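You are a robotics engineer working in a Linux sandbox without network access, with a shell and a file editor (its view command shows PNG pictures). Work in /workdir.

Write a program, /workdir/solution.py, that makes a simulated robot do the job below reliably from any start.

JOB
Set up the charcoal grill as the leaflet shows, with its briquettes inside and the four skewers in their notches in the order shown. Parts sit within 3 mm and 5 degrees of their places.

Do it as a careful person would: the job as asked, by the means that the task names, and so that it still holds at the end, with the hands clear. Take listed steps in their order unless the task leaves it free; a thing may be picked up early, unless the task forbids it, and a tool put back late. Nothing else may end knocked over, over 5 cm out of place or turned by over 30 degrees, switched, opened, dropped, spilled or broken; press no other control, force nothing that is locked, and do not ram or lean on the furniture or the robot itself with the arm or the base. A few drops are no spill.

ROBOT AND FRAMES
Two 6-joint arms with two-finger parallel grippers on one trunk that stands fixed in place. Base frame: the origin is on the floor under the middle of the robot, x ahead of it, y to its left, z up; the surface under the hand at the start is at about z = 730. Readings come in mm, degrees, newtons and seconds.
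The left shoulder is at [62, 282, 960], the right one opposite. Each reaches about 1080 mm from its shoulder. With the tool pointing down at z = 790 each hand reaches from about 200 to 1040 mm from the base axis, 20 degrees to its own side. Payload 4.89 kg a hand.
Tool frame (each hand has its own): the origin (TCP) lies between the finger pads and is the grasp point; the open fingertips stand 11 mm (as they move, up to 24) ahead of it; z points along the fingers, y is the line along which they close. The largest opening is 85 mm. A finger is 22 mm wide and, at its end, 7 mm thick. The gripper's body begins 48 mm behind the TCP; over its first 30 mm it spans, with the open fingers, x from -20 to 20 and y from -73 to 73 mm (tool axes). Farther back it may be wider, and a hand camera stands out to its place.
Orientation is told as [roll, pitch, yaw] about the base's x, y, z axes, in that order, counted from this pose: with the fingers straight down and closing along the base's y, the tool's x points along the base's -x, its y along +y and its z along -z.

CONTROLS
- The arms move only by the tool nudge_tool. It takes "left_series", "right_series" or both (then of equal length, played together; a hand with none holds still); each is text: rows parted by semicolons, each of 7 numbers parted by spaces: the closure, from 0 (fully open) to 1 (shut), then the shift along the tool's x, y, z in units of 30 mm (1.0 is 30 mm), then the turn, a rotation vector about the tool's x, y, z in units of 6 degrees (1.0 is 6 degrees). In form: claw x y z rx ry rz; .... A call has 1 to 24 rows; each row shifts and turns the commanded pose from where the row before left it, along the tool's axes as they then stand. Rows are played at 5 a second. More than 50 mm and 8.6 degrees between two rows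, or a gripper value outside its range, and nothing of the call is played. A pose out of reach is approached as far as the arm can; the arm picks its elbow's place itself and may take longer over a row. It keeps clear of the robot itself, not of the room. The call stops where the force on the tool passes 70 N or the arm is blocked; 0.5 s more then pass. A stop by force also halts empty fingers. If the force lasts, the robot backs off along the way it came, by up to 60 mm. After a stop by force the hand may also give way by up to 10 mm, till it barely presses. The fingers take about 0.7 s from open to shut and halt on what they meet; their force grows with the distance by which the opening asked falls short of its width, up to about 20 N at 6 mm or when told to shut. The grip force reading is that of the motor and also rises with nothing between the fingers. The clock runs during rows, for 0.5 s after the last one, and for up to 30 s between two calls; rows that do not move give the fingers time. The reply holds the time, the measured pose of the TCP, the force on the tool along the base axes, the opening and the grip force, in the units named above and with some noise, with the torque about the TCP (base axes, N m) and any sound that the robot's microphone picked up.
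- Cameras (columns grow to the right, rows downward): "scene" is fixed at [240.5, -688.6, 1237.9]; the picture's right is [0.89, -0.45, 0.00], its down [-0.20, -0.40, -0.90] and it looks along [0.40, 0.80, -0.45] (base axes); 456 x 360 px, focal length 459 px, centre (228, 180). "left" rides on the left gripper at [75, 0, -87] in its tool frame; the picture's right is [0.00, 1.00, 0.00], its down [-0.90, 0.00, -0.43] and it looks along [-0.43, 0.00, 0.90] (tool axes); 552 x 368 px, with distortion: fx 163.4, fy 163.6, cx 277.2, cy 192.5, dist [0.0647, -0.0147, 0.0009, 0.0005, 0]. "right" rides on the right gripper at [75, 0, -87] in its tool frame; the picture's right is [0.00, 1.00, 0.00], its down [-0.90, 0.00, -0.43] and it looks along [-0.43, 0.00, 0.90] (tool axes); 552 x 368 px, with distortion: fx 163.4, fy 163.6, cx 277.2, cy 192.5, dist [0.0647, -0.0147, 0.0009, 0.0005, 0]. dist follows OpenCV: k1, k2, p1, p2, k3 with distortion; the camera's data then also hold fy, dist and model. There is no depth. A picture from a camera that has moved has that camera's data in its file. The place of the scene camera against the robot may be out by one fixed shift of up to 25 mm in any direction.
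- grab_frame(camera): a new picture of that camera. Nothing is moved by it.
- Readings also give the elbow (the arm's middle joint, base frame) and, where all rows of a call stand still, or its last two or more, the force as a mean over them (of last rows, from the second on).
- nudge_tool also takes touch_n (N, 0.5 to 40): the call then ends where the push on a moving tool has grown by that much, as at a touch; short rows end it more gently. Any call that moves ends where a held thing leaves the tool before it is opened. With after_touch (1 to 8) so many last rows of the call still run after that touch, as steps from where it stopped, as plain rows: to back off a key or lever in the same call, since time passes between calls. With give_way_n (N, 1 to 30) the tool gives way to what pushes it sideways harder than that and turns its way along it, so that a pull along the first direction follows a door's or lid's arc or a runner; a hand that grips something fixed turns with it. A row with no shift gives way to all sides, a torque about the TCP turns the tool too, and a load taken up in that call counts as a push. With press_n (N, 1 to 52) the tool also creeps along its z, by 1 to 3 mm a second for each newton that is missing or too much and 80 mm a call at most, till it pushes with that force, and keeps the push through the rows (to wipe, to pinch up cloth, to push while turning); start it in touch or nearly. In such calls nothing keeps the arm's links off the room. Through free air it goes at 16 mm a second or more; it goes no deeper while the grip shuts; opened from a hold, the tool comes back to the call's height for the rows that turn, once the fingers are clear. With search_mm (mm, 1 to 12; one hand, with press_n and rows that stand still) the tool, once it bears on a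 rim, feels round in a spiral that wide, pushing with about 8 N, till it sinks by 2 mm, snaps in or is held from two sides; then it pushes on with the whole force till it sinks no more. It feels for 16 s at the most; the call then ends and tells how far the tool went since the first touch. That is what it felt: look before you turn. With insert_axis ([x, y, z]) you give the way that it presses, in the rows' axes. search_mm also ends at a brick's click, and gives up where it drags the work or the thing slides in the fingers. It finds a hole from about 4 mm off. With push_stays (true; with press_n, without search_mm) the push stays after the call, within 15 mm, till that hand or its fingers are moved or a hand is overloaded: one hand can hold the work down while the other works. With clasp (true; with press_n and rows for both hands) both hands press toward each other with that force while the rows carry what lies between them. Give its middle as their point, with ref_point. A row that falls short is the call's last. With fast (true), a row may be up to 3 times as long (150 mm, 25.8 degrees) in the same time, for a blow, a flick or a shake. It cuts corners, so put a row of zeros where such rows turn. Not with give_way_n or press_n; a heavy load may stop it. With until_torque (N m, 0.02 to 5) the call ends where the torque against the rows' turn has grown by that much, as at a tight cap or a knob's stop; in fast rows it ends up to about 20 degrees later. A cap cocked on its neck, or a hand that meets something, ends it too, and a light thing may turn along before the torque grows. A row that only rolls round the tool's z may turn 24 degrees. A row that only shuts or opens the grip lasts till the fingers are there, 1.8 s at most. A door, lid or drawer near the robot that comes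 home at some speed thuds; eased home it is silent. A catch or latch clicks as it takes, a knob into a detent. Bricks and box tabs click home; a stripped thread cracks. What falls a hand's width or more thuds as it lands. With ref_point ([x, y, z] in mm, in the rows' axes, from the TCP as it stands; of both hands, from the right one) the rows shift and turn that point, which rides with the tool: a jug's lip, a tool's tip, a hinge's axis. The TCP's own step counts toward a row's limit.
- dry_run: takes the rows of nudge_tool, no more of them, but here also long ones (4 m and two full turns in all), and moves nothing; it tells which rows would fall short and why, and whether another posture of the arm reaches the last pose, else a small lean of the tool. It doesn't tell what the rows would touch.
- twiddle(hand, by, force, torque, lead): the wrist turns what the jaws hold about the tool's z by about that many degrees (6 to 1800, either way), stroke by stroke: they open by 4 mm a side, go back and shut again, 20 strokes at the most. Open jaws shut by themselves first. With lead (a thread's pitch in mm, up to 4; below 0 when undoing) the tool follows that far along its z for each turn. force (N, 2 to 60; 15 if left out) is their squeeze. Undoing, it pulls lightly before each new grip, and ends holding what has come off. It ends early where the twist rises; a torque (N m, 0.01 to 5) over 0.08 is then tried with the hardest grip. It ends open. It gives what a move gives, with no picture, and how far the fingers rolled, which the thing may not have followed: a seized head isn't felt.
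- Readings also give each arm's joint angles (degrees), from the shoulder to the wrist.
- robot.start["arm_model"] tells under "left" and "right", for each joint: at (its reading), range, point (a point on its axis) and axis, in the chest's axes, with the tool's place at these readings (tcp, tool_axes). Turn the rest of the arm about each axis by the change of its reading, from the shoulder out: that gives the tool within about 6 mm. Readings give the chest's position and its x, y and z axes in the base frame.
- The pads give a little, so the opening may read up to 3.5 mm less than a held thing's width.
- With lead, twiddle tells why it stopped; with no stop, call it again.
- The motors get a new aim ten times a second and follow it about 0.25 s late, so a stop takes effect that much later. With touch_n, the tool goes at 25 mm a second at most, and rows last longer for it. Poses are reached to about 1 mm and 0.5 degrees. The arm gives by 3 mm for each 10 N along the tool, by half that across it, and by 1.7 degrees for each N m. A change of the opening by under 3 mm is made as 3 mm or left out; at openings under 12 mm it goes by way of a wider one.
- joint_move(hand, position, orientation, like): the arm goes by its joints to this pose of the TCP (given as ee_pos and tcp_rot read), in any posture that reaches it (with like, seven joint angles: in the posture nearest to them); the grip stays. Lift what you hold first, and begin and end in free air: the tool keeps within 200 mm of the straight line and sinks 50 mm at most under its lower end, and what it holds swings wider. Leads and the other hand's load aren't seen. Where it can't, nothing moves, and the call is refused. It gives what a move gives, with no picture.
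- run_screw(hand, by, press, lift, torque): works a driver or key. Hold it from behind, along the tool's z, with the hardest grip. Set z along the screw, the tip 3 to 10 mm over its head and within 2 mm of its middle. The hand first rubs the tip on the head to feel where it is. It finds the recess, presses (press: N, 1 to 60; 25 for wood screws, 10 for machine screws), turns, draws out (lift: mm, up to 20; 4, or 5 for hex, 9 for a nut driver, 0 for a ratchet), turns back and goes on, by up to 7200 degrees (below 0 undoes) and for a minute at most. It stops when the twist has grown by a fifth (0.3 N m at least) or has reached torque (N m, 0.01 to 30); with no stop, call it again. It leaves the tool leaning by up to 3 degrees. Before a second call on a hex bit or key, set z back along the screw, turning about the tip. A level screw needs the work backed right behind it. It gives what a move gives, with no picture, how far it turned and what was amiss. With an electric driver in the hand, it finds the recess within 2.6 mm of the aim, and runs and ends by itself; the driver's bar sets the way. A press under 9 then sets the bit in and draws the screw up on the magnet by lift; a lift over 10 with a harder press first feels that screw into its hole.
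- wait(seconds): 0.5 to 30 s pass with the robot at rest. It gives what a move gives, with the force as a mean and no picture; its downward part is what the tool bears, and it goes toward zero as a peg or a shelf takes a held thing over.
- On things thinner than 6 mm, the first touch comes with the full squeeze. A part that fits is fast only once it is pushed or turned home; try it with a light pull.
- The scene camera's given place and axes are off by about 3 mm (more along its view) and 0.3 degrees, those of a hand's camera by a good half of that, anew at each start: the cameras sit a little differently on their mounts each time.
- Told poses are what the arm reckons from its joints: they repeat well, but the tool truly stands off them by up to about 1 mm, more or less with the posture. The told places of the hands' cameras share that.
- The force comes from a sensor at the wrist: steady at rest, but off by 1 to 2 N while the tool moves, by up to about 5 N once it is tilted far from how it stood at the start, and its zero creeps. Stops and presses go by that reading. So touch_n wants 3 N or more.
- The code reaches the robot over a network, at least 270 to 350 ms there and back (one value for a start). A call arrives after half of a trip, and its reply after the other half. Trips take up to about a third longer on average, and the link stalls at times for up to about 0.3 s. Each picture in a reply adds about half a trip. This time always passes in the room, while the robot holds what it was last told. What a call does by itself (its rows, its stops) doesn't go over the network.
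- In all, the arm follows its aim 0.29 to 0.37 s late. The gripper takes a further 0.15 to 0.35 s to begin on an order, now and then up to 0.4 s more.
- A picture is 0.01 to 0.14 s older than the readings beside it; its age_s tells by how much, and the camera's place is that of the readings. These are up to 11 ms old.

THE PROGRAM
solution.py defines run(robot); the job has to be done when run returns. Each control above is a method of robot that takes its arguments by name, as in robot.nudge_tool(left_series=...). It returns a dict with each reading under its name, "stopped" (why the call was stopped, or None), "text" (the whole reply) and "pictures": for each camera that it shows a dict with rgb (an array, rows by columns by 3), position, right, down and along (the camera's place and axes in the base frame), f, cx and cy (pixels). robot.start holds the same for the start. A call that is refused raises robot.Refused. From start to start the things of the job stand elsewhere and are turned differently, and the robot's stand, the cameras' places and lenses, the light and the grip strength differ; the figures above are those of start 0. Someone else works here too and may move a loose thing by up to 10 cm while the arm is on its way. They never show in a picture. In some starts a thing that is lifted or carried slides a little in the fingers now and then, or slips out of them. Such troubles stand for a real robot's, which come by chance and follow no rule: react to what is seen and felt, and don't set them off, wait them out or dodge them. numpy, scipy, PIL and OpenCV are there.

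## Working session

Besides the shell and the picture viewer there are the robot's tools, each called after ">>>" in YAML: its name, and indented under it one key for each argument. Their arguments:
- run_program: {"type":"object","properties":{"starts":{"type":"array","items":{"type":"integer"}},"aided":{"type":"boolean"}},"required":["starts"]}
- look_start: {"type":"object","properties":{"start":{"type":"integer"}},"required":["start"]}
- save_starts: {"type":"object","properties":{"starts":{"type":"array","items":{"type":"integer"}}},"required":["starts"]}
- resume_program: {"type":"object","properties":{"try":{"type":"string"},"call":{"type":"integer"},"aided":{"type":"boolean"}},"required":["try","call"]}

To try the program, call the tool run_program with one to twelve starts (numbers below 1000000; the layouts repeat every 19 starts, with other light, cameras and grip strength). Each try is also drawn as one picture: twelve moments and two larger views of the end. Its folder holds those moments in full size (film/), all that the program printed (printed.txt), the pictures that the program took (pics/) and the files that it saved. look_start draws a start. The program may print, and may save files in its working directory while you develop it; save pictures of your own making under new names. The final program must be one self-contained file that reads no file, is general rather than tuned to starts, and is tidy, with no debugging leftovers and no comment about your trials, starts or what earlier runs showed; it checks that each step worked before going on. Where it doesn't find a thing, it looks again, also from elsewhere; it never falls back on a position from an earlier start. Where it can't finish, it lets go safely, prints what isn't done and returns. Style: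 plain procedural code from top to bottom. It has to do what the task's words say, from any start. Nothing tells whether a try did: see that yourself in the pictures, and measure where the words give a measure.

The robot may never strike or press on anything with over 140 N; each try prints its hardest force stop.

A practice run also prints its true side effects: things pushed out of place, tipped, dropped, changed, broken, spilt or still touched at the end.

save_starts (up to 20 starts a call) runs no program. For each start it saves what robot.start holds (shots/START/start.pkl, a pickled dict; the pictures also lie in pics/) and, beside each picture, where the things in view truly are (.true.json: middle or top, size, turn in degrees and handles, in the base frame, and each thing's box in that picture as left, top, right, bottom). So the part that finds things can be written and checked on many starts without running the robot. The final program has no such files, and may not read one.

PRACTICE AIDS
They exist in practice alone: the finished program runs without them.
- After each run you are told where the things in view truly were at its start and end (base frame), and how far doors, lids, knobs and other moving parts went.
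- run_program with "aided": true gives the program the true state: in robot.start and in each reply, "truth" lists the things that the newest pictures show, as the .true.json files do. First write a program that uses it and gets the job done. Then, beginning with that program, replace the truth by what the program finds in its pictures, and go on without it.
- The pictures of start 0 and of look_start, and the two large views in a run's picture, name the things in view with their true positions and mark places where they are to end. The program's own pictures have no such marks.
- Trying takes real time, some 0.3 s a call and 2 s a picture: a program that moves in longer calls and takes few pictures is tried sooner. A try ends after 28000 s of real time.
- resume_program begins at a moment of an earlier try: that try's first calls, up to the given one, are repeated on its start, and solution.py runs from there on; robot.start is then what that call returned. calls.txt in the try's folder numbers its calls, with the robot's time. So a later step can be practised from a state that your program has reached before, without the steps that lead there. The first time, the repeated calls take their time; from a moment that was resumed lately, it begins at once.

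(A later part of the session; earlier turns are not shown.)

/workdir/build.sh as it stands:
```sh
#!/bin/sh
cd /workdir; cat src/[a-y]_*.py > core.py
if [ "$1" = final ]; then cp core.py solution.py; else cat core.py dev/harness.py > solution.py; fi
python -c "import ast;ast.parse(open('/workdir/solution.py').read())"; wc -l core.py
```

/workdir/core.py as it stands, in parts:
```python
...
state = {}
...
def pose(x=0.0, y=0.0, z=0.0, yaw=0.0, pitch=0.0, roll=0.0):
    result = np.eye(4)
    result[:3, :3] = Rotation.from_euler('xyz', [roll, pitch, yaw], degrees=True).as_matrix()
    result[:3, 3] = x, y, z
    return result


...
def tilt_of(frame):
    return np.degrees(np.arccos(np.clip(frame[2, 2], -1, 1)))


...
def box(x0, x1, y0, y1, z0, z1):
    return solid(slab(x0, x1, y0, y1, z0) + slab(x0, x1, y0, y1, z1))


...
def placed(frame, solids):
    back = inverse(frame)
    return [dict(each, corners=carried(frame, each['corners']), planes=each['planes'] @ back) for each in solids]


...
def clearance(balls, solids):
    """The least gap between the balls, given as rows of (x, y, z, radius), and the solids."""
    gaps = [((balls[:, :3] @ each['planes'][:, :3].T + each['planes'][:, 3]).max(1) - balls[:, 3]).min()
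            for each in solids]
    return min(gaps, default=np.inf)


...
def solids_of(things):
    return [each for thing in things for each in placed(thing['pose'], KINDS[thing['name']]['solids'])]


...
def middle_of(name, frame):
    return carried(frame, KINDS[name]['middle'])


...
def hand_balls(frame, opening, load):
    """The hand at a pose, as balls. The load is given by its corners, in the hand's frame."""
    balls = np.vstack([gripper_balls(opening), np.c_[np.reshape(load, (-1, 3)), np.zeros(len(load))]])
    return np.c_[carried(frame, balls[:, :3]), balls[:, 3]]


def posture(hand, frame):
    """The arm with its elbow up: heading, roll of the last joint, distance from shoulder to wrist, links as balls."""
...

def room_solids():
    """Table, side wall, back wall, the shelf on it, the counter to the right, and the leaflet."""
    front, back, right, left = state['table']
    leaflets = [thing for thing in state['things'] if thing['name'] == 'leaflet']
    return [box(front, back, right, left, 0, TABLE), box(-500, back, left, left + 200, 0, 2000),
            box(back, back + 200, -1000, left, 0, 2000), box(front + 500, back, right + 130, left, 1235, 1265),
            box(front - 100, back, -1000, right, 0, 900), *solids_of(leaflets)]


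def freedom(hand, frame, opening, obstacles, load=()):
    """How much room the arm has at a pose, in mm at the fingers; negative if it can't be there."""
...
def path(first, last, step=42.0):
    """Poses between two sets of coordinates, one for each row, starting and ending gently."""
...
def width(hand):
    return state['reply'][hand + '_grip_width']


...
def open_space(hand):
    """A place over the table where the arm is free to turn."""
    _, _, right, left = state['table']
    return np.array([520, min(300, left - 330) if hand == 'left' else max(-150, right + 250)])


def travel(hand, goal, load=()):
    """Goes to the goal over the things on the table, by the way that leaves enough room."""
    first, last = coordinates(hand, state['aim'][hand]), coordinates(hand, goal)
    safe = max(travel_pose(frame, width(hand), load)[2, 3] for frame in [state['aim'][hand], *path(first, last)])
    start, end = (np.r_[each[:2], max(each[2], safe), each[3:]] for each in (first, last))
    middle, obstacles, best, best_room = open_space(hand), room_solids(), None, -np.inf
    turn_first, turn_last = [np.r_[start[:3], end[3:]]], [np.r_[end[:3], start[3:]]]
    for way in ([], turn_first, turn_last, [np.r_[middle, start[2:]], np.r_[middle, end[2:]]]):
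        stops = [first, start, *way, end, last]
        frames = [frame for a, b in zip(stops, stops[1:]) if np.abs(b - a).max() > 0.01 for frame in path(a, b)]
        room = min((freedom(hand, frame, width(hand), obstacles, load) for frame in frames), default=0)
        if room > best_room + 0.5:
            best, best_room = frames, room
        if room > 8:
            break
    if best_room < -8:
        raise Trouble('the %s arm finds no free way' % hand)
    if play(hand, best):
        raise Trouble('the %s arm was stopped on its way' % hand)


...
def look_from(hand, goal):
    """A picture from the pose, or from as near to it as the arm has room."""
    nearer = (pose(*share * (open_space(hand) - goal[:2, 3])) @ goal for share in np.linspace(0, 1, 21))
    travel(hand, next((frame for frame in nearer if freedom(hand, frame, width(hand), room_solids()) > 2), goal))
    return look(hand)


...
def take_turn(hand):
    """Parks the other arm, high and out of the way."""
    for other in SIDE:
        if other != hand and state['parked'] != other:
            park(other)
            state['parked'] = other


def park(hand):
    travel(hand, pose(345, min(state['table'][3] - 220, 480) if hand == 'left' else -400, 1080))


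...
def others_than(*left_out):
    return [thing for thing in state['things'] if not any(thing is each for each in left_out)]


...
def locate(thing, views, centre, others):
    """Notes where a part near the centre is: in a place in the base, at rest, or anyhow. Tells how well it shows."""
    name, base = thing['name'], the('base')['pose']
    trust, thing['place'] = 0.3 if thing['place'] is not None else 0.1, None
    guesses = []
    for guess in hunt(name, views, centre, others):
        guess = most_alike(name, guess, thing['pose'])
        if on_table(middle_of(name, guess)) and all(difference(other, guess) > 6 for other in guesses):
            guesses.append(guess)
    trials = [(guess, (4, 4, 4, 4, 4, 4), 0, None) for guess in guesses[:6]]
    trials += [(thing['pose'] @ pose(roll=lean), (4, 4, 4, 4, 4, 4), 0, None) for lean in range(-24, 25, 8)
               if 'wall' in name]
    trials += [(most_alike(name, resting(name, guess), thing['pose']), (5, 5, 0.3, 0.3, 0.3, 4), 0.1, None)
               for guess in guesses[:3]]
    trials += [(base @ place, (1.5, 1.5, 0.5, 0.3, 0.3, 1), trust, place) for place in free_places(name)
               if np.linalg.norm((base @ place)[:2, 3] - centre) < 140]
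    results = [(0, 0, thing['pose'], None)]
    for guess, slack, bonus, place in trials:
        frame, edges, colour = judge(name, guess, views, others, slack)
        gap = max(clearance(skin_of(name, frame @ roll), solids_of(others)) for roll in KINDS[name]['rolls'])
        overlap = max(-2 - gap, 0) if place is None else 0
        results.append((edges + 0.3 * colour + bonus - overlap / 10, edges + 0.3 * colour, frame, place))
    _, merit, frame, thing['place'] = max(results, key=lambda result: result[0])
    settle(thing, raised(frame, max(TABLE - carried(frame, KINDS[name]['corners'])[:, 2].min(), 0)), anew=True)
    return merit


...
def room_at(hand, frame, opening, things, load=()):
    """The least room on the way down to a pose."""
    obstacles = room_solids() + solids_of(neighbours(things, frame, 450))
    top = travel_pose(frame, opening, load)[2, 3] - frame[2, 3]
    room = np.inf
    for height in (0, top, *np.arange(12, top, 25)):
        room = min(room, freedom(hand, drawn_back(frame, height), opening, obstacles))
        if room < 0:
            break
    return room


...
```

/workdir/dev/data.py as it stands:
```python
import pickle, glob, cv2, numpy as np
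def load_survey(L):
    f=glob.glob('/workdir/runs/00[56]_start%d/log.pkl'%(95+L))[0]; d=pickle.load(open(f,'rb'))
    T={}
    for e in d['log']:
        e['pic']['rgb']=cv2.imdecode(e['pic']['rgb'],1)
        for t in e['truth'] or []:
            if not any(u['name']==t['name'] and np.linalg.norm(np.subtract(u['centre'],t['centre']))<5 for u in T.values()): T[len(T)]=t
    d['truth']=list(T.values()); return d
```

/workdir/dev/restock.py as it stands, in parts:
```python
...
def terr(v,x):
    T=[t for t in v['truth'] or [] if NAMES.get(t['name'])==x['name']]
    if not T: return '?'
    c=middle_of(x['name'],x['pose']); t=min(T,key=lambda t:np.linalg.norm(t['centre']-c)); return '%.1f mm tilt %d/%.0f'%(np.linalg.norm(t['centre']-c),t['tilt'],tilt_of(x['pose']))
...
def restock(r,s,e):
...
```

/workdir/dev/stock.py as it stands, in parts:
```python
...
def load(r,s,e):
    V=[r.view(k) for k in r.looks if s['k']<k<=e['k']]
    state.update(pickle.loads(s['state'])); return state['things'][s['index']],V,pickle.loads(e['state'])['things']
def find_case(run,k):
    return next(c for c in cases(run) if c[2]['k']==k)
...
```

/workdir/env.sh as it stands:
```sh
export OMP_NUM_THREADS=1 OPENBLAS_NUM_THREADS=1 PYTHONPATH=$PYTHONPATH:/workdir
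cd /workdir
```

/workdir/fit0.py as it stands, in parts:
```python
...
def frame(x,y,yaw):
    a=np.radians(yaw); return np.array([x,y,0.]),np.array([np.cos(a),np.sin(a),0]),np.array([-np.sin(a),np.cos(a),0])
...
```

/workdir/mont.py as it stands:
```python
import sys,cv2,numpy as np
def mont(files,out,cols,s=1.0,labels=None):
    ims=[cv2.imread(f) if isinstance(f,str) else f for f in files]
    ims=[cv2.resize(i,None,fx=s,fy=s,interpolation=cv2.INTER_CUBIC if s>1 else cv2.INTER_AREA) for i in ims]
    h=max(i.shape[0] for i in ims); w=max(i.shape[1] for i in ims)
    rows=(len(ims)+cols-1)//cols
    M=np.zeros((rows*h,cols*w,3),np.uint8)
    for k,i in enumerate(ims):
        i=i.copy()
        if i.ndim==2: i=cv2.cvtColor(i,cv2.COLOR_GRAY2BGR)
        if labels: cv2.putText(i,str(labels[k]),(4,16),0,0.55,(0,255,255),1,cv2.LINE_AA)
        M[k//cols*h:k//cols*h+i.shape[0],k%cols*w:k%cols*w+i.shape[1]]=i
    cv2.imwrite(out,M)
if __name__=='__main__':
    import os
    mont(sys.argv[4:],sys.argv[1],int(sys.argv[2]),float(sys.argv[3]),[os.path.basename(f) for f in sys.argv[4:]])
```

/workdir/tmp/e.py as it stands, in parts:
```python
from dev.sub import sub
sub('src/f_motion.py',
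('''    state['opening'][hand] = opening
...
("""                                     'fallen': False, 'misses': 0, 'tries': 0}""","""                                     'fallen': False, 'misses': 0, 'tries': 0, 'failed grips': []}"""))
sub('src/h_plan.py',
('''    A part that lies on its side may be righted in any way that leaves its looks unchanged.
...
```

```bash
cd /workdir && . ./env.sh && cat dev/lab.py | head -20; cat > tmp/panflip.py <<'E'
from dev.restock import *
import dev.lab as L
J=L.judge
def go(a):
    run,k=a.split(':'); r,s,e=find_case(run,int(k)); t,V,after=load(r,s,e); R=[]
    def j(name,guess,views,others,slack=(6,6,1,.3,.3,4)):
        f,ed,c=J(name,guess,views,others,slack); R.append((f[2,2],ed+0.3*c+0.1*(slack[2]==0.3))); return f,ed,c
    L.judge=j; t.setdefault('place',None)
    L.locate(t,V[:4],middle_of(t['name'],t['pose'])[:2],others_than(t))
    print(a,'up %.2f down %.2f'%(max([m for z,m in R if z>0],default=0),max([m for z,m in R if z<0],default=0)),terr(V[3],t),flush=True)
for a in sys.argv[1:]:
    try: go(a)
    except Exception as x: print(a,'ERR',repr(x))
E
nproc; for a in 033_start836:50 019_start315:64 033_start838:52 033_start840:53 033_start842:66 032_start830:44 031_start816:45 022_start423:52 022_start422:53 022_start421:65 022_start420:51 021_start410:44 021_start406:53 021_start400:51 022_start415:111 022_start421:122; do echo $a; done | xargs -P 8 -n 1 python -m tmp.panflip 2>&1 | tail -20
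```

```text
import sys, glob, time, os
sys.path[:0]=['/workdir','/workdir/dev']
from data import *
from mont import mont
for f in sorted(glob.glob('/workdir/src/[a-y]_*.py')): exec(compile(open(f).read(),f,'exec'))
np.set_printoptions(precision=2,suppress=True,linewidth=160)
NAMES={'grill base':'base','ash pan':'pan','fire grate':'grate','charcoal briquette':'briquette','long clay wall':'long wall','short clay wall':'short wall','notched rail':'rail','tomato skewer':'tomato','shallot skewer':'shallot','garlic skewer':'garlic','chilli skewer':'pepper'}
def tpose(t):
    n=NAMES.get(t['name'],t['name']); x,y,z=t['centre']
    if n in('tomato','shallot','garlic','pepper'): return n,pose(x,y,z,t['yaw']+90)
    return n,pose(x,y,t['foot_top_z'][0],t['yaw'])
def overlay(view,items,scale=2,g=0.7,crop=True,mask=False):
    im=cv2.resize((255*(np.clip(view['image'],0,255)[...,::-1]/255.)**g).astype(np.uint8),None,fx=scale,fy=scale,interpolation=cv2.INTER_CUBIC); Q=[]
    for k,(n,f) in enumerate(items):
        tc=inverse(view['camera'])@f; P,_,_=visible_edges(KINDS[n]['solids'] if isinstance(n,str) else n,inverse(tc)[:3,3],0.012/scale*2)
        q=np.round((project(view['lens'],carried(tc,P))+.5)*scale-.5).astype(int); ok=(q[:,0]>=0)&(q[:,0]<im.shape[1])&(q[:,1]>=0)&(q[:,1]<im.shape[0])
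        im[q[ok,1],q[ok,0]]=[(0,255,0),(255,0,255),(0,255,255),(255,255,0)][k%4]; Q.append(q[ok])
    if mask:
        m=cv2.resize(view['free'],im.shape[1::-1])>0.5; im[m^cv2.erode(m.astype(np.uint8),np.ones((3,3))).astype(bool)]=(0,0,255)
    if crop and Q and len(np.vstack(Q)):
1
033_start840:53 up 1.06 down 0.88 1.4 mm tilt 0/0
033_start838:52 up 1.09 down 0.00 1.5 mm tilt 0/0
033_start836:50 up 0.85 down 0.86 4.3 mm tilt 0/180
022_start423:52 up 0.99 down 0.81 0.6 mm tilt 0/0
031_start816:45 up 1.04 down 0.87 0.5 mm tilt 0/0
032_start830:44 up 1.02 down 1.00 0.6 mm tilt 0/0
033_start842:66 up 0.97 down 0.82 0.4 mm tilt 0/0
019_start315:64 up 0.52 down 0.75 3.0 mm tilt 180/180
022_start422:53 up 1.09 down 0.89 0.4 mm tilt 0/0
022_start420:51 up 0.99 down 0.00 0.8 mm tilt 0/0
021_start406:53 up 1.09 down 0.76 1.0 mm tilt 0/0
022_start421:65 up 0.99 down 0.86 0.7 mm tilt 0/0
021_start400:51 up 1.05 down 0.80 1.0 mm tilt 0/0
021_start410:44 up 1.12 down 0.84 1.2 mm tilt 0/0
022_start415:111 up 0.68 down 0.66 2.0 mm tilt 40/38
022_start421:122 up 0.80 down 1.05 1.4 mm tilt 146/147
```

```bash
cd /workdir && . ./env.sh && python - <<'E'
from dev.sub import sub
sub('src/g_update.py',
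("""        results.append((edges + 0.3 * colour + bonus - overlap / 10, edges + 0.3 * colour, frame, place))
""","""        merit, upside_down = edges + 0.3 * colour, frame[2, 2] < -0.9
        results.append((merit + bonus - overlap / 10 - 0.1 * upside_down, merit, frame, place))
"""))
sub('src/f_motion.py',
('''def room_solids():
    """Table, side wall, back wall, the shelf on it, the counter to the right, and the leaflet."""
    front, back, right, left = state['table']
    leaflets = [thing for thing in state['things'] if thing['name'] == 'leaflet']
''','''def parking(hand):
    return pose(345, min(state['table'][3] - 220, 480) if hand == 'left' else -400, 1080)


def room_solids(hand):
    """Table, side wall, back wall, the shelf on it, the counter to the right, the leaflet, and the other hand."""
    front, back, right, left = state['table']
    leaflets = [thing for thing in state['things'] if thing['name'] == 'leaflet']
    parked = placed(parking('right' if hand == 'left' else 'left'), [box(-100, 45, -70, 70, -25, 300)])
'''),
("*solids_of(leaflets)]","*solids_of(leaflets), *parked]"),
("open_space(hand), room_solids(), None","open_space(hand), room_solids(hand), None"),
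("""    travel(hand, next((frame for frame in nearer if freedom(hand, frame, width(hand), room_solids()) > 2), goal))
""","""    obstacles = room_solids(hand)
    travel(hand, next((frame for frame in nearer if freedom(hand, frame, width(hand), obstacles) > 2), goal))
"""),
("""            park(other)
            state['parked'] = other


def park(hand):
    travel(hand, pose(345, min(state['table'][3] - 220, 480) if hand == 'left' else -400, 1080))
""","""            travel(other, parking(other))
            state['parked'] = other
"""))
sub('src/h_plan.py',("obstacles = room_solids() +","obstacles = room_solids(hand) +"))
E
grep -n "room_solids\|park(" src/*.py dev/harness.py dev/*.py | sort -u; ./build.sh; awk 'length>120' core.py
cat > tmp/parkchk.py <<'E'
# does the parked hand's box bear on any pose that earlier good tries went through?
from dev.rl import *
for run in sys.argv[1:]:
    r=Run(os.path.basename(run)); S=r.d['states']
    if not S: continue
    state.update(pickle.loads(S[0]['state'])); worst=(99,)
    for k,(m,kw,rep) in enumerate(r.d['log'],1):
        if m!='nudge_tool' or k<30: continue
        h=[x for x in kw if 'series' in x][0].split('_')[0]; ro,pi,ya=rep[h+'_tcp_rot']; f=pose(*rep[h+'_ee_pos'],ya,pi,ro)
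        b=room_solids(h)[-1:]; room=min((clearance(posture(h,f)[3],b)-10)/4,clearance(hand_balls(f,40,()),b))
        if room<worst[0]: worst=(round(room,1),k,h,np.round(f[:3,3]))
    print(os.path.basename(run),worst,flush=True)
E
python -m tmp.parkchk runs/033_* runs/032_* 2>&1 | tail -30; python -m dev.restock 033_start836:50 019_start315:64
```

```text
dev/traveltest.py:7:        ob=room_solids(); worst.append(min(freedom(hand,f,width(hand),ob) for f in frames)); state['aim'][hand]=frames[-1]
src/f_motion.py:166:    middle, obstacles, best, best_room = open_space(hand), room_solids(hand), None, -np.inf
src/f_motion.py:191:    obstacles = room_solids(hand)
src/f_motion.py:57:def room_solids(hand):
src/h_plan.py:72:    obstacles = room_solids(hand) + solids_of(neighbours(things, frame, 450))
1677 core.py
033_start836 (99,)
033_start837 (np.float64(17.0), 444, 'right', array([525., 192., 890.]))
033_start838 (np.float64(16.9), 402, 'right', array([558., 260., 888.]))
033_start839 (np.float64(25.7), 425, 'right', array([659., 174., 866.]))
033_start840 (np.float64(16.9), 639, 'right', array([520., 145., 917.]))
033_start841 (np.float64(26.2), 403, 'right', array([632., 194., 890.]))
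033_start842 (np.float64(35.9), 369, 'right', array([632., 178., 891.]))
033_start843 (np.float64(23.0), 566, 'right', array([576., 134., 917.]))
033_start844 (np.float64(5.9), 494, 'right', array([551., 308., 890.]))
033_start845 (np.float64(-17.5), 392, 'right', array([502., 388., 921.]))
033_start846 (np.float64(28.2), 579, 'right', array([623., 122., 916.]))
033_start847 (np.float64(58.3), 76, 'right', array([612.,  58., 920.]))
032_start824 (np.float64(22.6), 432, 'right', array([576., 134., 916.]))
032_start825 (np.float64(17.7), 424, 'right', array([518., 122., 918.]))
032_start826 (np.float64(15.6), 505, 'right', array([516., 194., 917.]))
032_start827 (np.float64(28.7), 450, 'right', array([622., 122., 916.]))
032_start828 (np.float64(17.8), 433, 'right', array([523., 177., 917.]))
032_start829 (np.float64(18.6), 429, 'right', array([529., 220., 916.]))
032_start830 (np.float64(24.1), 429, 'right', array([617., 142., 917.]))
032_start831 (np.float64(12.0), 450, 'right', array([501., 183., 917.]))
032_start832 (np.float64(15.8), 358, 'right', array([536., 316., 884.]))
032_start833 (np.float64(32.7), 340, 'right', array([669., 166., 888.]))
032_start834 (np.float64(31.6), 387, 'right', array([668., 172., 888.]))
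032_start835 (np.float64(36.7), 402, 'left', array([ 593., -116.,  878.]))
033_start836 50  7s pan 1.5 mm tilt 0/1
019_start315 64 MORE 8s pan 2.9 mm tilt 180/0
```

```bash
cd /workdir && . ./env.sh && cat > tmp/p2.py <<'E'
from dev.restock import *
import dev.lab as L
J=L.judge
def j(name,guess,views,others,slack=(6,6,1,.3,.3,4)):
    f,ed,c=J(name,guess,views,others,slack); print(name,np.round(middle_of(name,f),1),'tilt %.0f'%tilt_of(f),'%.2f %.2f'%(ed,c),slack); return f,ed,c
L.judge=j
restock(*find_case('019_start315',64))
E
python -m tmp.p2
```

```text
rack [675.8 160.8 738.9] tilt 0 0.66 0.76 (10, 10, 0.7, 0.3, 0.3, 6)
short wall [634.5 221.6 773.2] tilt 0 0.58 0.94 (10, 10, 0.7, 0.3, 0.3, 6)
short wall [634.5 101.7 773.9] tilt 0 0.80 0.88 (10, 10, 0.7, 0.3, 0.3, 6)
long wall [674.3 159.9 774. ] tilt 0 0.72 0.92 (10, 10, 0.7, 0.3, 0.3, 6)
grate [577.3 380.7 740.3] tilt 0 0.69 0.91 (10, 10, 0.7, 0.3, 0.3, 6)
pan [398.9 319.5 740.5] tilt 174 0.31 0.97 (4, 4, 4, 4, 4, 4)
pan [401.5 318.4 749.9] tilt 172 0.26 0.97 (4, 4, 4, 4, 4, 4)
pan [394.8 326.4 738.7] tilt 2 0.34 0.97 (4, 4, 4, 4, 4, 4)
pan [400.8 322.2 749.1] tilt 172 0.33 0.97 (4, 4, 4, 4, 4, 4)
pan [405.2 317.2 747.7] tilt 174 0.26 0.97 (4, 4, 4, 4, 4, 4)
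pan [395.8 320.4 743.6] tilt 174 0.37 0.96 (4, 4, 4, 4, 4, 4)
pan [395.4 319.8 739. ] tilt 180 0.35 0.96 (5, 5, 0.3, 0.3, 0.3, 4)
pan [398.1 319.3 739. ] tilt 180 0.25 0.97 (5, 5, 0.3, 0.3, 0.3, 4)
pan [394.3 325.9 738.9] tilt 0 0.31 0.97 (5, 5, 0.3, 0.3, 0.3, 4)
pan [524.2 158.2 758.9] tilt 0 0.24 0.97 (1.5, 1.5, 0.5, 0.3, 0.3, 1)
pan [524.2 158.2 758.9] tilt 0 0.24 0.97 (1.5, 1.5, 0.5, 0.3, 0.3, 1)
019_start315 64 MORE 9s pan 2.9 mm tilt 180/0
```

```bash
cd /workdir && . ./env.sh && cp -r src src_v17 && ./build.sh final && cmp core.py solution.py && awk 'length>120' solution.py | wc -l && grep -n "truth\|open(\|pickle\|_INJECT\|print(" solution.py; python -m pyflakes solution.py 2>&1 | head; cp solution.py final_034.py
```

```text
1677 core.py
0
533:def footprint(solids, origin, shape):
551:    inside = footprint(marked, (-half * CELL, -half * CELL), edges.shape[:2])
565:    layers[footprint([box(front + 8, back, right + 14, left - 14, 0, 1)], wider[::2], layers.shape[:2]) == 0] = 0
1660:    print('Stopped: %s. Not in place: %s.' % (reason, ', '.join(steps_left())))
python3.13: No module named pyflakes
```

>>> run_program:
  starts: [900,901,902,903,904,905,906,907,908,909,910,911]
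  aided: false

```text
start 900: the program ran to its end; ended at 978 s after 447 calls; force stops 0; side effects: none; picture: runs/034_start900/film.png
truly, at the start (base frame, mm): grill base middle [573.0, 115.0, 781.0], turned -121.0 degrees; ash pan middle [547.0, 395.0, 739.0], turned 82.0 degrees; fire grate middle [666.0, 347.0, 740.0], turned -90.0 degrees; charcoal briquette middle [824.0, 368.0, 742.0], turned 60.0 degrees; charcoal briquette middle [827.0, 471.0, 742.0], turned -98.0 degrees; charcoal briquette middle [864.0, 266.0, 742.0], turned -33.0 degrees; charcoal briquette middle [783.0, 541.0, 742.0], turned 126.0 degrees; charcoal briquette middle [709.0, 509.0, 742.0], turned 29.0 degrees; long clay wall middle [821.0, 95.0, 773.0], turned -93.0 degrees; short clay wall middle [784.0, 157.0, 773.0], turned -93.0 degrees; long clay wall middle [861.0, 93.0, 773.0], turned -93.0 degrees; short clay wall middle [778.0, 37.0, 773.0], turned -93.0 degrees; notched rail middle [731.0, -125.0, 739.0], turned -90.0 degrees; notched rail middle [819.0, -161.0, 739.0], turned 110.0 degrees; tomato skewer middle [602.0, -232.0, 758.0], turned -98.0 degrees; shallot skewer middle [619.0, -110.0, 758.0], turned -98.0 degrees
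truly, at the end (base frame, mm): grill base middle [573.0, 115.0, 781.0], turned -121.0 degrees; ash pan middle [572.0, 115.0, 759.0], turned 59.0 degrees; fire grate middle [573.0, 115.0, 772.0], turned -121.0 degrees; charcoal briquette middle [606.0, 169.0, 784.0], turned 59.0 degrees; charcoal briquette middle [590.0, 142.0, 784.0], turned -122.0 degrees; charcoal briquette middle [541.0, 61.0, 784.0], turned -121.0 degrees; charcoal briquette middle [573.0, 116.0, 784.0], turned 58.0 degrees; charcoal briquette middle [557.0, 87.0, 784.0], turned 59.0 degrees; long clay wall middle [616.0, 89.0, 785.0], turned -121.0 degrees; short clay wall middle [625.0, 201.0, 785.0], turned -31.0 degrees; long clay wall middle [531.0, 141.0, 785.0], turned -121.0 degrees; short clay wall middle [520.0, 30.0, 785.0], turned -31.0 degrees; notched rail middle [616.0, 89.0, 829.0], turned -121.0 degrees; notched rail middle [531.0, 141.0, 829.0], turned 59.0 degrees; tomato skewer middle [607.0, 172.0, 829.0], turned -121.0 degrees; shallot skewer middle [585.0, 134.0, 829.0], turned -121.0 degrees

start 901: the program ran to its end; ended at 910 s after 433 calls; force stops 0; side effects: none; picture: runs/034_start901/film.png
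truly, at the start (base frame, mm): grill base middle [516.0, 102.0, 781.0], turned -85.0 degrees; ash pan middle [383.0, 406.0, 739.0], turned -82.0 degrees; fire grate middle [496.0, 344.0, 740.0], turned -90.0 degrees; charcoal briquette middle [390.0, 115.0, 742.0], turned -70.0 degrees; charcoal briquette middle [770.0, 450.0, 742.0], turned 46.0 degrees; charcoal briquette middle [549.0, 494.0, 742.0], turned 36.0 degrees; charcoal briquette middle [629.0, 473.0, 742.0], turned -134.0 degrees; charcoal briquette middle [586.0, 308.0, 742.0], turned 147.0 degrees; long clay wall middle [708.0, 109.0, 773.0], turned -72.0 degrees; short clay wall middle [652.0, 155.0, 773.0], turned -72.0 degrees; long clay wall middle [746.0, 122.0, 773.0], turned -72.0 degrees; short clay wall middle [688.0, 40.0, 773.0], turned -72.0 degrees; notched rail middle [596.0, -183.0, 739.0], turned -78.0 degrees; notched rail middle [700.0, -182.0, 739.0], turned 104.0 degrees; tomato skewer middle [423.0, -208.0, 758.0], turned -87.0 degrees; shallot skewer middle [416.0, -84.0, 758.0], turned -87.0 degrees
truly, at the end (base frame, mm): grill base middle [516.0, 102.0, 781.0], turned -85.0 degrees; ash pan middle [516.0, 101.0, 759.0], turned -85.0 degrees; fire grate middle [516.0, 102.0, 772.0], turned -85.0 degrees; charcoal briquette middle [522.0, 40.0, 784.0], turned -85.0 degrees; charcoal briquette middle [513.0, 133.0, 784.0], turned 95.0 degrees; charcoal briquette middle [515.0, 101.0, 784.0], turned -86.0 degrees; charcoal briquette middle [511.0, 164.0, 784.0], turned -85.0 degrees; charcoal briquette middle [519.0, 71.0, 784.0], turned 94.0 degrees; long clay wall middle [466.0, 98.0, 785.0], turned -85.0 degrees; short clay wall middle [507.0, 201.0, 785.0], turned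 5.0 degrees; long clay wall middle [566.0, 106.0, 785.0], turned -85.0 degrees; short clay wall middle [524.0, 1.0, 785.0], turned 5.0 degrees; notched rail middle [467.0, 97.0, 829.0], turned -85.0 degrees; notched rail middle [567.0, 106.0, 829.0], turned 95.0 degrees; tomato skewer middle [510.0, 167.0, 829.0], turned -85.0 degrees; shallot skewer middle [514.0, 123.0, 829.0], turned -85.0 degrees

start 902: the program ran to its end; ended at 910 s after 423 calls; force stops 0; side effects: none; picture: runs/034_start902/film.png
truly, at the start (base frame, mm): grill base middle [514.0, 174.0, 781.0], turned -94.0 degrees; ash pan middle [453.0, 400.0, 739.0], turned 94.0 degrees; fire grate middle [573.0, 402.0, 740.0], turned -91.0 degrees; charcoal briquette middle [705.0, 314.0, 742.0], turned -135.0 degrees; charcoal briquette middle [845.0, 415.0, 742.0], turned -122.0 degrees; charcoal briquette middle [656.0, 408.0, 742.0], turned -147.0 degrees; charcoal briquette middle [733.0, 458.0, 742.0], turned 170.0 degrees; charcoal briquette middle [729.0, 573.0, 742.0], turned -114.0 degrees; long clay wall middle [707.0, 136.0, 773.0], turned -82.0 degrees; short clay wall middle [658.0, 190.0, 773.0], turned -82.0 degrees; long clay wall middle [746.0, 142.0, 773.0], turned -82.0 degrees; short clay wall middle [676.0, 71.0, 773.0], turned -82.0 degrees; notched rail middle [738.0, -167.0, 739.0], turned -100.0 degrees; notched rail middle [675.0, -175.0, 739.0], turned 93.0 degrees; tomato skewer middle [487.0, -171.0, 758.0], turned -105.0 degrees; shallot skewer middle [519.0, -51.0, 758.0], turned -105.0 degrees
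truly, at the end (base frame, mm): grill base middle [514.0, 174.0, 781.0], turned -94.0 degrees; ash pan middle [515.0, 173.0, 759.0], turned 87.0 degrees; fire grate middle [514.0, 174.0, 772.0], turned -94.0 degrees; charcoal briquette middle [518.0, 236.0, 784.0], turned -94.0 degrees; charcoal briquette middle [514.0, 174.0, 784.0], turned -94.0 degrees; charcoal briquette middle [517.0, 205.0, 784.0], turned -94.0 degrees; charcoal briquette middle [511.0, 113.0, 784.0], turned 87.0 degrees; charcoal briquette middle [512.0, 143.0, 784.0], turned -94.0 degrees; long clay wall middle [564.0, 171.0, 785.0], turned -94.0 degrees; short clay wall middle [520.0, 274.0, 785.0], turned -3.0 degrees; long clay wall middle [465.0, 177.0, 785.0], turned -93.0 degrees; short clay wall middle [507.0, 74.0, 785.0], turned -4.0 degrees; notched rail middle [465.0, 178.0, 829.0], turned -94.0 degrees; notched rail middle [564.0, 171.0, 829.0], turned 86.0 degrees; tomato skewer middle [518.0, 240.0, 829.0], turned -94.0 degrees; shallot skewer middle [516.0, 196.0, 829.0], turned -94.0 degrees

start 903: the program ran to its end; ended at 1083 s after 470 calls; force stops 0; side effects: none; picture: runs/034_start903/film.png
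truly, at the start (base frame, mm): grill base middle [618.0, 103.0, 781.0], turned -91.0 degrees; ash pan middle [511.0, 380.0, 739.0], turned 105.0 degrees; fire grate middle [696.0, 342.0, 740.0], turned -127.0 degrees; charcoal briquette middle [840.0, 431.0, 742.0], turned 142.0 degrees; charcoal briquette middle [893.0, 55.0, 742.0], turned 70.0 degrees; charcoal briquette middle [744.0, 535.0, 742.0], turned -134.0 degrees; charcoal briquette middle [620.0, 527.0, 742.0], turned -148.0 degrees; charcoal briquette middle [843.0, 346.0, 742.0], turned -102.0 degrees; long clay wall middle [777.0, 94.0, 773.0], turned -92.0 degrees; short clay wall middle [739.0, 155.0, 773.0], turned -92.0 degrees; long clay wall middle [817.0, 92.0, 773.0], turned -92.0 degrees; short clay wall middle [735.0, 35.0, 773.0], turned -92.0 degrees; notched rail middle [726.0, -190.0, 739.0], turned -109.0 degrees; notched rail middle [822.0, -217.0, 739.0], turned -102.0 degrees; tomato skewer middle [548.0, -194.0, 758.0], turned -86.0 degrees; shallot skewer middle [539.0, -70.0, 758.0], turned -86.0 degrees
truly, at the end (base frame, mm): grill base middle [618.0, 103.0, 781.0], turned -91.0 degrees; ash pan middle [618.0, 103.0, 759.0], turned 89.0 degrees; fire grate middle [619.0, 104.0, 772.0], turned -91.0 degrees; charcoal briquette middle [617.0, 72.0, 784.0], turned 89.0 degrees; charcoal briquette middle [617.0, 104.0, 784.0], turned 89.0 degrees; charcoal briquette middle [620.0, 137.0, 784.0], turned -91.0 degrees; charcoal briquette middle [617.0, 41.0, 784.0], turned 88.0 degrees; charcoal briquette middle [619.0, 166.0, 784.0], turned -91.0 degrees; long clay wall middle [668.0, 100.0, 785.0], turned -91.0 degrees; short clay wall middle [616.0, 2.0, 785.0], turned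 179.0 degrees; long clay wall middle [568.0, 104.0, 785.0], turned -91.0 degrees; short clay wall middle [619.0, 202.0, 785.0], turned -2.0 degrees; notched rail middle [668.0, 101.0, 829.0], turned -91.0 degrees; notched rail middle [568.0, 104.0, 829.0], turned -91.0 degrees; tomato skewer middle [619.0, 168.0, 829.0], turned -91.0 degrees; shallot skewer middle [619.0, 124.0, 829.0], turned -91.0 degrees

start 904: the program ran to its end; ended at 1480 s after 613 calls; force stops 0; side effects: none; picture: runs/034_start904/film.png
truly, at the start (base frame, mm): grill base middle [522.0, 157.0, 781.0], turned -95.0 degrees; ash pan middle [434.0, 373.0, 739.0], turned 33.0 degrees; fire grate middle [578.0, 381.0, 740.0], turned -90.0 degrees; charcoal briquette middle [690.0, 484.0, 742.0], turned -6.0 degrees; charcoal briquette middle [705.0, 368.0, 742.0], turned -50.0 degrees; charcoal briquette middle [485.0, 524.0, 742.0], turned -155.0 degrees; charcoal briquette middle [621.0, 592.0, 742.0], turned 165.0 degrees; charcoal briquette middle [791.0, 495.0, 742.0], turned -136.0 degrees; long clay wall middle [675.0, 160.0, 773.0], turned -90.0 degrees; short clay wall middle [635.0, 220.0, 773.0], turned -90.0 degrees; long clay wall middle [715.0, 160.0, 773.0], turned -90.0 degrees; short clay wall middle [635.0, 100.0, 773.0], turned -90.0 degrees; notched rail middle [615.0, -117.0, 739.0], turned -86.0 degrees; notched rail middle [693.0, -75.0, 739.0], turned -75.0 degrees; tomato skewer middle [497.0, -157.0, 758.0], turned -89.0 degrees; shallot skewer middle [494.0, -33.0, 758.0], turned -89.0 degrees
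truly, at the end (base frame, mm): grill base middle [522.0, 157.0, 781.0], turned -95.0 degrees; ash pan middle [522.0, 158.0, 759.0], turned 85.0 degrees; fire grate middle [523.0, 156.0, 772.0], turned -95.0 degrees; charcoal briquette middle [521.0, 126.0, 784.0], turned -95.0 degrees; charcoal briquette middle [517.0, 94.0, 784.0], turned -95.0 degrees; charcoal briquette middle [523.0, 155.0, 784.0], turned 86.0 degrees; charcoal briquette middle [525.0, 189.0, 784.0], turned 86.0 degrees; charcoal briquette middle [529.0, 217.0, 784.0], turned -95.0 degrees; long clay wall middle [573.0, 153.0, 785.0], turned -95.0 degrees; short clay wall middle [514.0, 58.0, 785.0], turned 175.0 degrees; long clay wall middle [472.0, 162.0, 785.0], turned -95.0 degrees; short clay wall middle [530.0, 257.0, 785.0], turned -4.0 degrees; notched rail middle [572.0, 153.0, 829.0], turned -95.0 degrees; notched rail middle [473.0, 161.0, 829.0], turned -95.0 degrees; tomato skewer middle [528.0, 223.0, 829.0], turned -95.0 degrees; shallot skewer middle [524.0, 179.0, 829.0], turned -95.0 degrees

start 905: the program ran to its end; ended at 1088 s after 487 calls; force stops 0; side effects: none; picture: runs/034_start905/film.png
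truly, at the start (base frame, mm): grill base middle [528.0, 200.0, 781.0], turned -93.0 degrees; ash pan middle [411.0, 433.0, 739.0], turned -78.0 degrees; fire grate middle [654.0, 440.0, 740.0], turned 1.0 degrees; charcoal briquette middle [419.0, 281.0, 742.0], turned 7.0 degrees; charcoal briquette middle [737.0, 544.0, 742.0], turned -78.0 degrees; charcoal briquette middle [496.0, 571.0, 742.0], turned 160.0 degrees; charcoal briquette middle [766.0, 592.0, 742.0], turned 89.0 degrees; charcoal briquette middle [594.0, 555.0, 742.0], turned -65.0 degrees; long clay wall middle [675.0, 210.0, 773.0], turned -90.0 degrees; short clay wall middle [635.0, 270.0, 773.0], turned -90.0 degrees; long clay wall middle [715.0, 210.0, 773.0], turned -90.0 degrees; short clay wall middle [635.0, 150.0, 773.0], turned -90.0 degrees; notched rail middle [803.0, 61.0, 739.0], turned 88.0 degrees; notched rail middle [723.0, -36.0, 739.0], turned -85.0 degrees; tomato skewer middle [589.0, -130.0, 758.0], turned -93.0 degrees; shallot skewer middle [596.0, -6.0, 758.0], turned -93.0 degrees
truly, at the end (base frame, mm): grill base middle [528.0, 200.0, 781.0], turned -93.0 degrees; ash pan middle [528.0, 200.0, 759.0], turned -93.0 degrees; fire grate middle [528.0, 200.0, 772.0], turned -93.0 degrees; charcoal briquette middle [525.0, 137.0, 784.0], turned -93.0 degrees; charcoal briquette middle [530.0, 232.0, 784.0], turned -92.0 degrees; charcoal briquette middle [526.0, 169.0, 784.0], turned 87.0 degrees; charcoal briquette middle [528.0, 201.0, 784.0], turned 88.0 degrees; charcoal briquette middle [531.0, 263.0, 784.0], turned -93.0 degrees; long clay wall middle [578.0, 198.0, 785.0], turned -92.0 degrees; short clay wall middle [524.0, 100.0, 785.0], turned 177.0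 degrees; long clay wall middle [478.0, 203.0, 785.0], turned -93.0 degrees; short clay wall middle [532.0, 301.0, 785.0], turned -3.0 degrees; notched rail middle [578.0, 198.0, 829.0], turned 87.0 degrees; notched rail middle [478.0, 203.0, 829.0], turned -93.0 degrees; tomato skewer middle [531.0, 266.0, 829.0], turned -93.0 degrees; shallot skewer middle [529.0, 222.0, 829.0], turned -93.0 degrees

start 906: the program ran to its end; ended at 1565 s after 659 calls; force stops 0; side effects: none; picture: runs/034_start906/film.png
truly, at the start (base frame, mm): grill base middle [613.0, 122.0, 781.0], turned -91.0 degrees; ash pan middle [541.0, 299.0, 739.0], turned -177.0 degrees; fire grate middle [659.0, 463.0, 740.0], turned 175.0 degrees; charcoal briquette middle [496.0, 208.0, 742.0], turned -81.0 degrees; charcoal briquette middle [883.0, 511.0, 742.0], turned 119.0 degrees; charcoal briquette middle [755.0, 316.0, 742.0], turned 59.0 degrees; charcoal briquette middle [884.0, 321.0, 742.0], turned 164.0 degrees; charcoal briquette middle [678.0, 302.0, 742.0], turned -120.0 degrees; long clay wall middle [805.0, 95.0, 773.0], turned -87.0 degrees; short clay wall middle [761.0, 152.0, 773.0], turned -87.0 degrees; long clay wall middle [845.0, 97.0, 773.0], turned -87.0 degrees; short clay wall middle [769.0, 32.0, 773.0], turned -87.0 degrees; notched rail middle [742.0, -183.0, 739.0], turned -87.0 degrees; notched rail middle [816.0, -227.0, 739.0], turned -98.0 degrees; tomato skewer middle [563.0, -192.0, 758.0], turned -96.0 degrees; shallot skewer middle [577.0, -68.0, 758.0], turned -96.0 degrees
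truly, at the end (base frame, mm): grill base middle [613.0, 122.0, 781.0], turned -91.0 degrees; ash pan middle [614.0, 122.0, 759.0], turned 89.0 degrees; fire grate middle [614.0, 121.0, 772.0], turned 89.0 degrees; charcoal briquette middle [612.0, 122.0, 784.0], turned -91.0 degrees; charcoal briquette middle [612.0, 90.0, 784.0], turned 89.0 degrees; charcoal briquette middle [613.0, 153.0, 784.0], turned 89.0 degrees; charcoal briquette middle [612.0, 59.0, 784.0], turned 89.0 degrees; charcoal briquette middle [613.0, 184.0, 784.0], turned -91.0 degrees; long clay wall middle [562.0, 123.0, 785.0], turned -91.0 degrees; short clay wall middle [612.0, 21.0, 785.0], turned -1.0 degrees; long clay wall middle [663.0, 122.0, 785.0], turned -91.0 degrees; short clay wall middle [613.0, 222.0, 785.0], turned -1.0 degrees; notched rail middle [663.0, 120.0, 829.0], turned -91.0 degrees; notched rail middle [563.0, 123.0, 829.0], turned -91.0 degrees; tomato skewer middle [612.0, 188.0, 829.0], turned -93.0 degrees; shallot skewer middle [613.0, 144.0, 829.0], turned -91.0 degrees

start 907: the program ran to its end; ended at 1304 s after 566 calls; force stops 0; side effects: none; picture: runs/034_start907/film.png
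truly, at the start (base frame, mm): grill base middle [501.0, 163.0, 781.0], turned -93.0 degrees; ash pan middle [401.0, 444.0, 739.0], turned -100.0 degrees; fire grate middle [565.0, 399.0, 740.0], turned -89.0 degrees; charcoal briquette middle [758.0, 188.0, 742.0], turned 143.0 degrees; charcoal briquette middle [665.0, 457.0, 742.0], turned 15.0 degrees; charcoal briquette middle [553.0, 539.0, 742.0], turned 164.0 degrees; charcoal briquette middle [710.0, 355.0, 742.0], turned 152.0 degrees; charcoal briquette middle [737.0, 478.0, 742.0], turned -117.0 degrees; long clay wall middle [656.0, 171.0, 773.0], turned -91.0 degrees; short clay wall middle [617.0, 232.0, 773.0], turned -91.0 degrees; long clay wall middle [696.0, 171.0, 773.0], turned -91.0 degrees; short clay wall middle [616.0, 112.0, 773.0], turned -91.0 degrees; notched rail middle [632.0, -137.0, 739.0], turned -89.0 degrees; notched rail middle [729.0, -113.0, 739.0], turned -72.0 degrees; tomato skewer middle [475.0, -170.0, 758.0], turned -69.0 degrees; shallot skewer middle [430.0, -55.0, 758.0], turned -69.0 degrees
truly, at the end (base frame, mm): grill base middle [501.0, 163.0, 781.0], turned -93.0 degrees; ash pan middle [500.0, 163.0, 759.0], turned -93.0 degrees; fire grate middle [501.0, 162.0, 772.0], turned -93.0 degrees; charcoal briquette middle [497.0, 99.0, 784.0], turned 87.0 degrees; charcoal briquette middle [501.0, 162.0, 784.0], turned -94.0 degrees; charcoal briquette middle [502.0, 195.0, 784.0], turned 87.0 degrees; charcoal briquette middle [499.0, 132.0, 784.0], turned 87.0 degrees; charcoal briquette middle [504.0, 226.0, 784.0], turned -94.0 degrees; long clay wall middle [551.0, 160.0, 785.0], turned -93.0 degrees; short clay wall middle [495.0, 63.0, 785.0], turned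 177.0 degrees; long clay wall middle [451.0, 165.0, 785.0], turned -93.0 degrees; short clay wall middle [506.0, 263.0, 785.0], turned -3.0 degrees; notched rail middle [451.0, 166.0, 829.0], turned -93.0 degrees; notched rail middle [551.0, 159.0, 829.0], turned -93.0 degrees; tomato skewer middle [505.0, 229.0, 829.0], turned -94.0 degrees; shallot skewer middle [502.0, 185.0, 829.0], turned -96.0 degrees

start 908: the program ran to its end; ended at 1090 s after 463 calls; force stops 0; side effects: none; picture: runs/034_start908/film.png
truly, at the start (base frame, mm): grill base middle [586.0, 317.0, 781.0], turned -87.0 degrees; ash pan middle [545.0, 554.0, 739.0], turned -77.0 degrees; fire grate middle [697.0, 542.0, 740.0], turned -102.0 degrees; charcoal briquette middle [801.0, 496.0, 742.0], turned 86.0 degrees; charcoal briquette middle [725.0, 724.0, 742.0], turned 133.0 degrees; charcoal briquette middle [868.0, 538.0, 742.0], turned -12.0 degrees; charcoal briquette middle [594.0, 719.0, 742.0], turned -61.0 degrees; charcoal briquette middle [900.0, 700.0, 742.0], turned 167.0 degrees; long clay wall middle [761.0, 287.0, 773.0], turned -94.0 degrees; short clay wall middle [725.0, 350.0, 773.0], turned -94.0 degrees; long clay wall middle [801.0, 284.0, 773.0], turned -94.0 degrees; short clay wall middle [717.0, 230.0, 773.0], turned -94.0 degrees; notched rail middle [846.0, -5.0, 739.0], turned 168.0 degrees; notched rail middle [869.0, 176.0, 739.0], turned 93.0 degrees; tomato skewer middle [573.0, 23.0, 758.0], turned -93.0 degrees; shallot skewer middle [580.0, 147.0, 758.0], turned -93.0 degrees
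truly, at the end (base frame, mm): grill base middle [586.0, 317.0, 781.0], turned -87.0 degrees; ash pan middle [587.0, 317.0, 759.0], turned -88.0 degrees; fire grate middle [586.0, 317.0, 772.0], turned -87.0 degrees; charcoal briquette middle [583.0, 379.0, 784.0], turned 93.0 degrees; charcoal briquette middle [586.0, 286.0, 784.0], turned 92.0 degrees; charcoal briquette middle [589.0, 254.0, 784.0], turned -87.0 degrees; charcoal briquette middle [584.0, 350.0, 784.0], turned -88.0 degrees; charcoal briquette middle [586.0, 317.0, 784.0], turned 93.0 degrees; long clay wall middle [636.0, 320.0, 785.0], turned -87.0 degrees; short clay wall middle [590.0, 217.0, 785.0], turned -177.0 degrees; long clay wall middle [536.0, 315.0, 785.0], turned -87.0 degrees; short clay wall middle [582.0, 417.0, 785.0], turned 3.0 degrees; notched rail middle [536.0, 315.0, 829.0], turned -88.0 degrees; notched rail middle [636.0, 319.0, 829.0], turned 93.0 degrees; tomato skewer middle [583.0, 383.0, 829.0], turned -87.0 degrees; shallot skewer middle [585.0, 339.0, 829.0], turned -87.0 degrees

start 909: the program ran to its end; ended at 965 s after 435 calls; force stops 0; side effects: none; picture: runs/034_start909/film.png
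truly, at the start (base frame, mm): grill base middle [669.0, 100.0, 781.0], turned -89.0 degrees; ash pan middle [610.0, 321.0, 739.0], turned 103.0 degrees; fire grate middle [741.0, 364.0, 740.0], turned -88.0 degrees; charcoal briquette middle [827.0, 403.0, 742.0], turned -47.0 degrees; charcoal briquette middle [897.0, 318.0, 742.0], turned -173.0 degrees; charcoal briquette middle [624.0, 495.0, 742.0], turned 134.0 degrees; charcoal briquette middle [930.0, 504.0, 742.0], turned 91.0 degrees; charcoal briquette middle [829.0, 480.0, 742.0], turned -78.0 degrees; long clay wall middle [831.0, 95.0, 773.0], turned -94.0 degrees; short clay wall middle [795.0, 158.0, 773.0], turned -94.0 degrees; long clay wall middle [871.0, 92.0, 773.0], turned -94.0 degrees; short clay wall middle [787.0, 38.0, 773.0], turned -94.0 degrees; notched rail middle [777.0, -193.0, 739.0], turned -89.0 degrees; notched rail middle [958.0, -159.0, 739.0], turned -74.0 degrees; tomato skewer middle [641.0, -227.0, 758.0], turned -73.0 degrees; shallot skewer middle [604.0, -108.0, 758.0], turned -73.0 degrees
truly, at the end (base frame, mm): grill base middle [669.0, 100.0, 781.0], turned -89.0 degrees; ash pan middle [670.0, 100.0, 759.0], turned 91.0 degrees; fire grate middle [669.0, 100.0, 772.0], turned -89.0 degrees; charcoal briquette middle [670.0, 68.0, 784.0], turned -89.0 degrees; charcoal briquette middle [670.0, 36.0, 784.0], turned 91.0 degrees; charcoal briquette middle [670.0, 99.0, 784.0], turned 91.0 degrees; charcoal briquette middle [669.0, 131.0, 784.0], turned 91.0 degrees; charcoal briquette middle [669.0, 162.0, 784.0], turned -89.0 degrees; long clay wall middle [719.0, 102.0, 785.0], turned -89.0 degrees; short clay wall middle [667.0, 200.0, 785.0], turned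 1.0 degrees; long clay wall middle [620.0, 99.0, 785.0], turned -89.0 degrees; short clay wall middle [672.0, -1.0, 785.0], turned -179.0 degrees; notched rail middle [719.0, 101.0, 829.0], turned -89.0 degrees; notched rail middle [619.0, 99.0, 829.0], turned -89.0 degrees; tomato skewer middle [669.0, 166.0, 829.0], turned -89.0 degrees; shallot skewer middle [669.0, 121.0, 829.0], turned -89.0 degrees

start 910: the program ran to its end; ended at 2171 s after 908 calls; force stops 0; side effects: none; picture: runs/034_start910/film.png
truly, at the start (base frame, mm): grill base middle [670.0, 107.0, 781.0], turned -89.0 degrees; ash pan middle [597.0, 405.0, 739.0], turned 75.0 degrees; fire grate middle [803.0, 499.0, 740.0], turned 151.0 degrees; charcoal briquette middle [710.0, 341.0, 742.0], turned -71.0 degrees; charcoal briquette middle [817.0, 326.0, 742.0], turned -126.0 degrees; charcoal briquette middle [700.0, 265.0, 742.0], turned -108.0 degrees; charcoal briquette middle [886.0, 350.0, 742.0], turned -174.0 degrees; charcoal briquette middle [916.0, 168.0, 742.0], turned -176.0 degrees; long clay wall middle [825.0, 110.0, 773.0], turned -90.0 degrees; short clay wall middle [785.0, 170.0, 773.0], turned -90.0 degrees; long clay wall middle [865.0, 110.0, 773.0], turned -90.0 degrees; short clay wall middle [785.0, 50.0, 773.0], turned -90.0 degrees; notched rail middle [785.0, -145.0, 739.0], turned -90.0 degrees; notched rail middle [852.0, -174.0, 739.0], turned -84.0 degrees; tomato skewer middle [671.0, -193.0, 758.0], turned -92.0 degrees; shallot skewer middle [675.0, -69.0, 758.0], turned -92.0 degrees
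truly, at the end (base frame, mm): grill base middle [670.0, 107.0, 781.0], turned -89.0 degrees; ash pan middle [670.0, 107.0, 759.0], turned 92.0 degrees; fire grate middle [671.0, 105.0, 772.0], turned 91.0 degrees; charcoal briquette middle [670.0, 137.0, 784.0], turned -89.0 degrees; charcoal briquette middle [670.0, 106.0, 784.0], turned -89.0 degrees; charcoal briquette middle [668.0, 168.0, 784.0], turned -89.0 degrees; charcoal briquette middle [670.0, 75.0, 784.0], turned 91.0 degrees; charcoal briquette middle [671.0, 41.0, 784.0], turned 91.0 degrees; long clay wall middle [720.0, 108.0, 785.0], turned -89.0 degrees; short clay wall middle [673.0, 7.0, 785.0], turned -179.0 degrees; long clay wall middle [620.0, 107.0, 785.0], turned -88.0 degrees; short clay wall middle [666.0, 207.0, 785.0], turned 1.0 degrees; notched rail middle [719.0, 108.0, 829.0], turned -89.0 degrees; notched rail middle [620.0, 106.0, 829.0], turned -88.0 degrees; tomato skewer middle [668.0, 173.0, 829.0], turned -89.0 degrees; shallot skewer middle [669.0, 130.0, 829.0], turned -88.0 degrees

start 911: the program ran to its end; ended at 1071 s after 464 calls; force stops 0; side effects: none; picture: runs/034_start911/film.png
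truly, at the start (base frame, mm): grill base middle [655.0, 216.0, 781.0], turned -77.0 degrees; ash pan middle [605.0, 445.0, 739.0], turned -90.0 degrees; fire grate middle [773.0, 473.0, 740.0], turned -115.0 degrees; charcoal briquette middle [515.0, 401.0, 742.0], turned 95.0 degrees; charcoal briquette middle [893.0, 452.0, 742.0], turned 47.0 degrees; charcoal briquette middle [536.0, 584.0, 742.0], turned -27.0 degrees; charcoal briquette middle [608.0, 607.0, 742.0], turned -67.0 degrees; charcoal briquette middle [820.0, 642.0, 742.0], turned -146.0 degrees; long clay wall middle [859.0, 199.0, 773.0], turned -100.0 degrees; short clay wall middle [831.0, 266.0, 773.0], turned -100.0 degrees; long clay wall middle [899.0, 192.0, 773.0], turned -100.0 degrees; short clay wall middle [809.0, 147.0, 773.0], turned -100.0 degrees; notched rail middle [768.0, -55.0, 739.0], turned -85.0 degrees; notched rail middle [880.0, -86.0, 739.0], turned -103.0 degrees; tomato skewer middle [596.0, -116.0, 758.0], turned -96.0 degrees; shallot skewer middle [609.0, 7.0, 758.0], turned -96.0 degrees
truly, at the end (base frame, mm): grill base middle [655.0, 216.0, 781.0], turned -77.0 degrees; ash pan middle [655.0, 215.0, 759.0], turned -77.0 degrees; fire grate middle [654.0, 216.0, 772.0], turned -77.0 degrees; charcoal briquette middle [640.0, 277.0, 784.0], turned 103.0 degrees; charcoal briquette middle [647.0, 246.0, 784.0], turned 103.0 degrees; charcoal briquette middle [661.0, 185.0, 784.0], turned -77.0 degrees; charcoal briquette middle [655.0, 215.0, 784.0], turned -77.0 degrees; charcoal briquette middle [668.0, 154.0, 784.0], turned 103.0 degrees; long clay wall middle [704.0, 226.0, 785.0], turned -77.0 degrees; short clay wall middle [632.0, 314.0, 785.0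], turned -167.0 degrees; long clay wall middle [606.0, 204.0, 785.0], turned -77.0 degrees; short clay wall middle [678.0, 118.0, 785.0], turned -167.0 degrees; notched rail middle [606.0, 204.0, 829.0], turned -77.0 degrees; notched rail middle [703.0, 226.0, 830.0], turned -77.0 degrees; tomato skewer middle [640.0, 280.0, 829.0], turned -77.0 degrees; shallot skewer middle [650.0, 237.0, 829.0], turned -77.0 degrees
```

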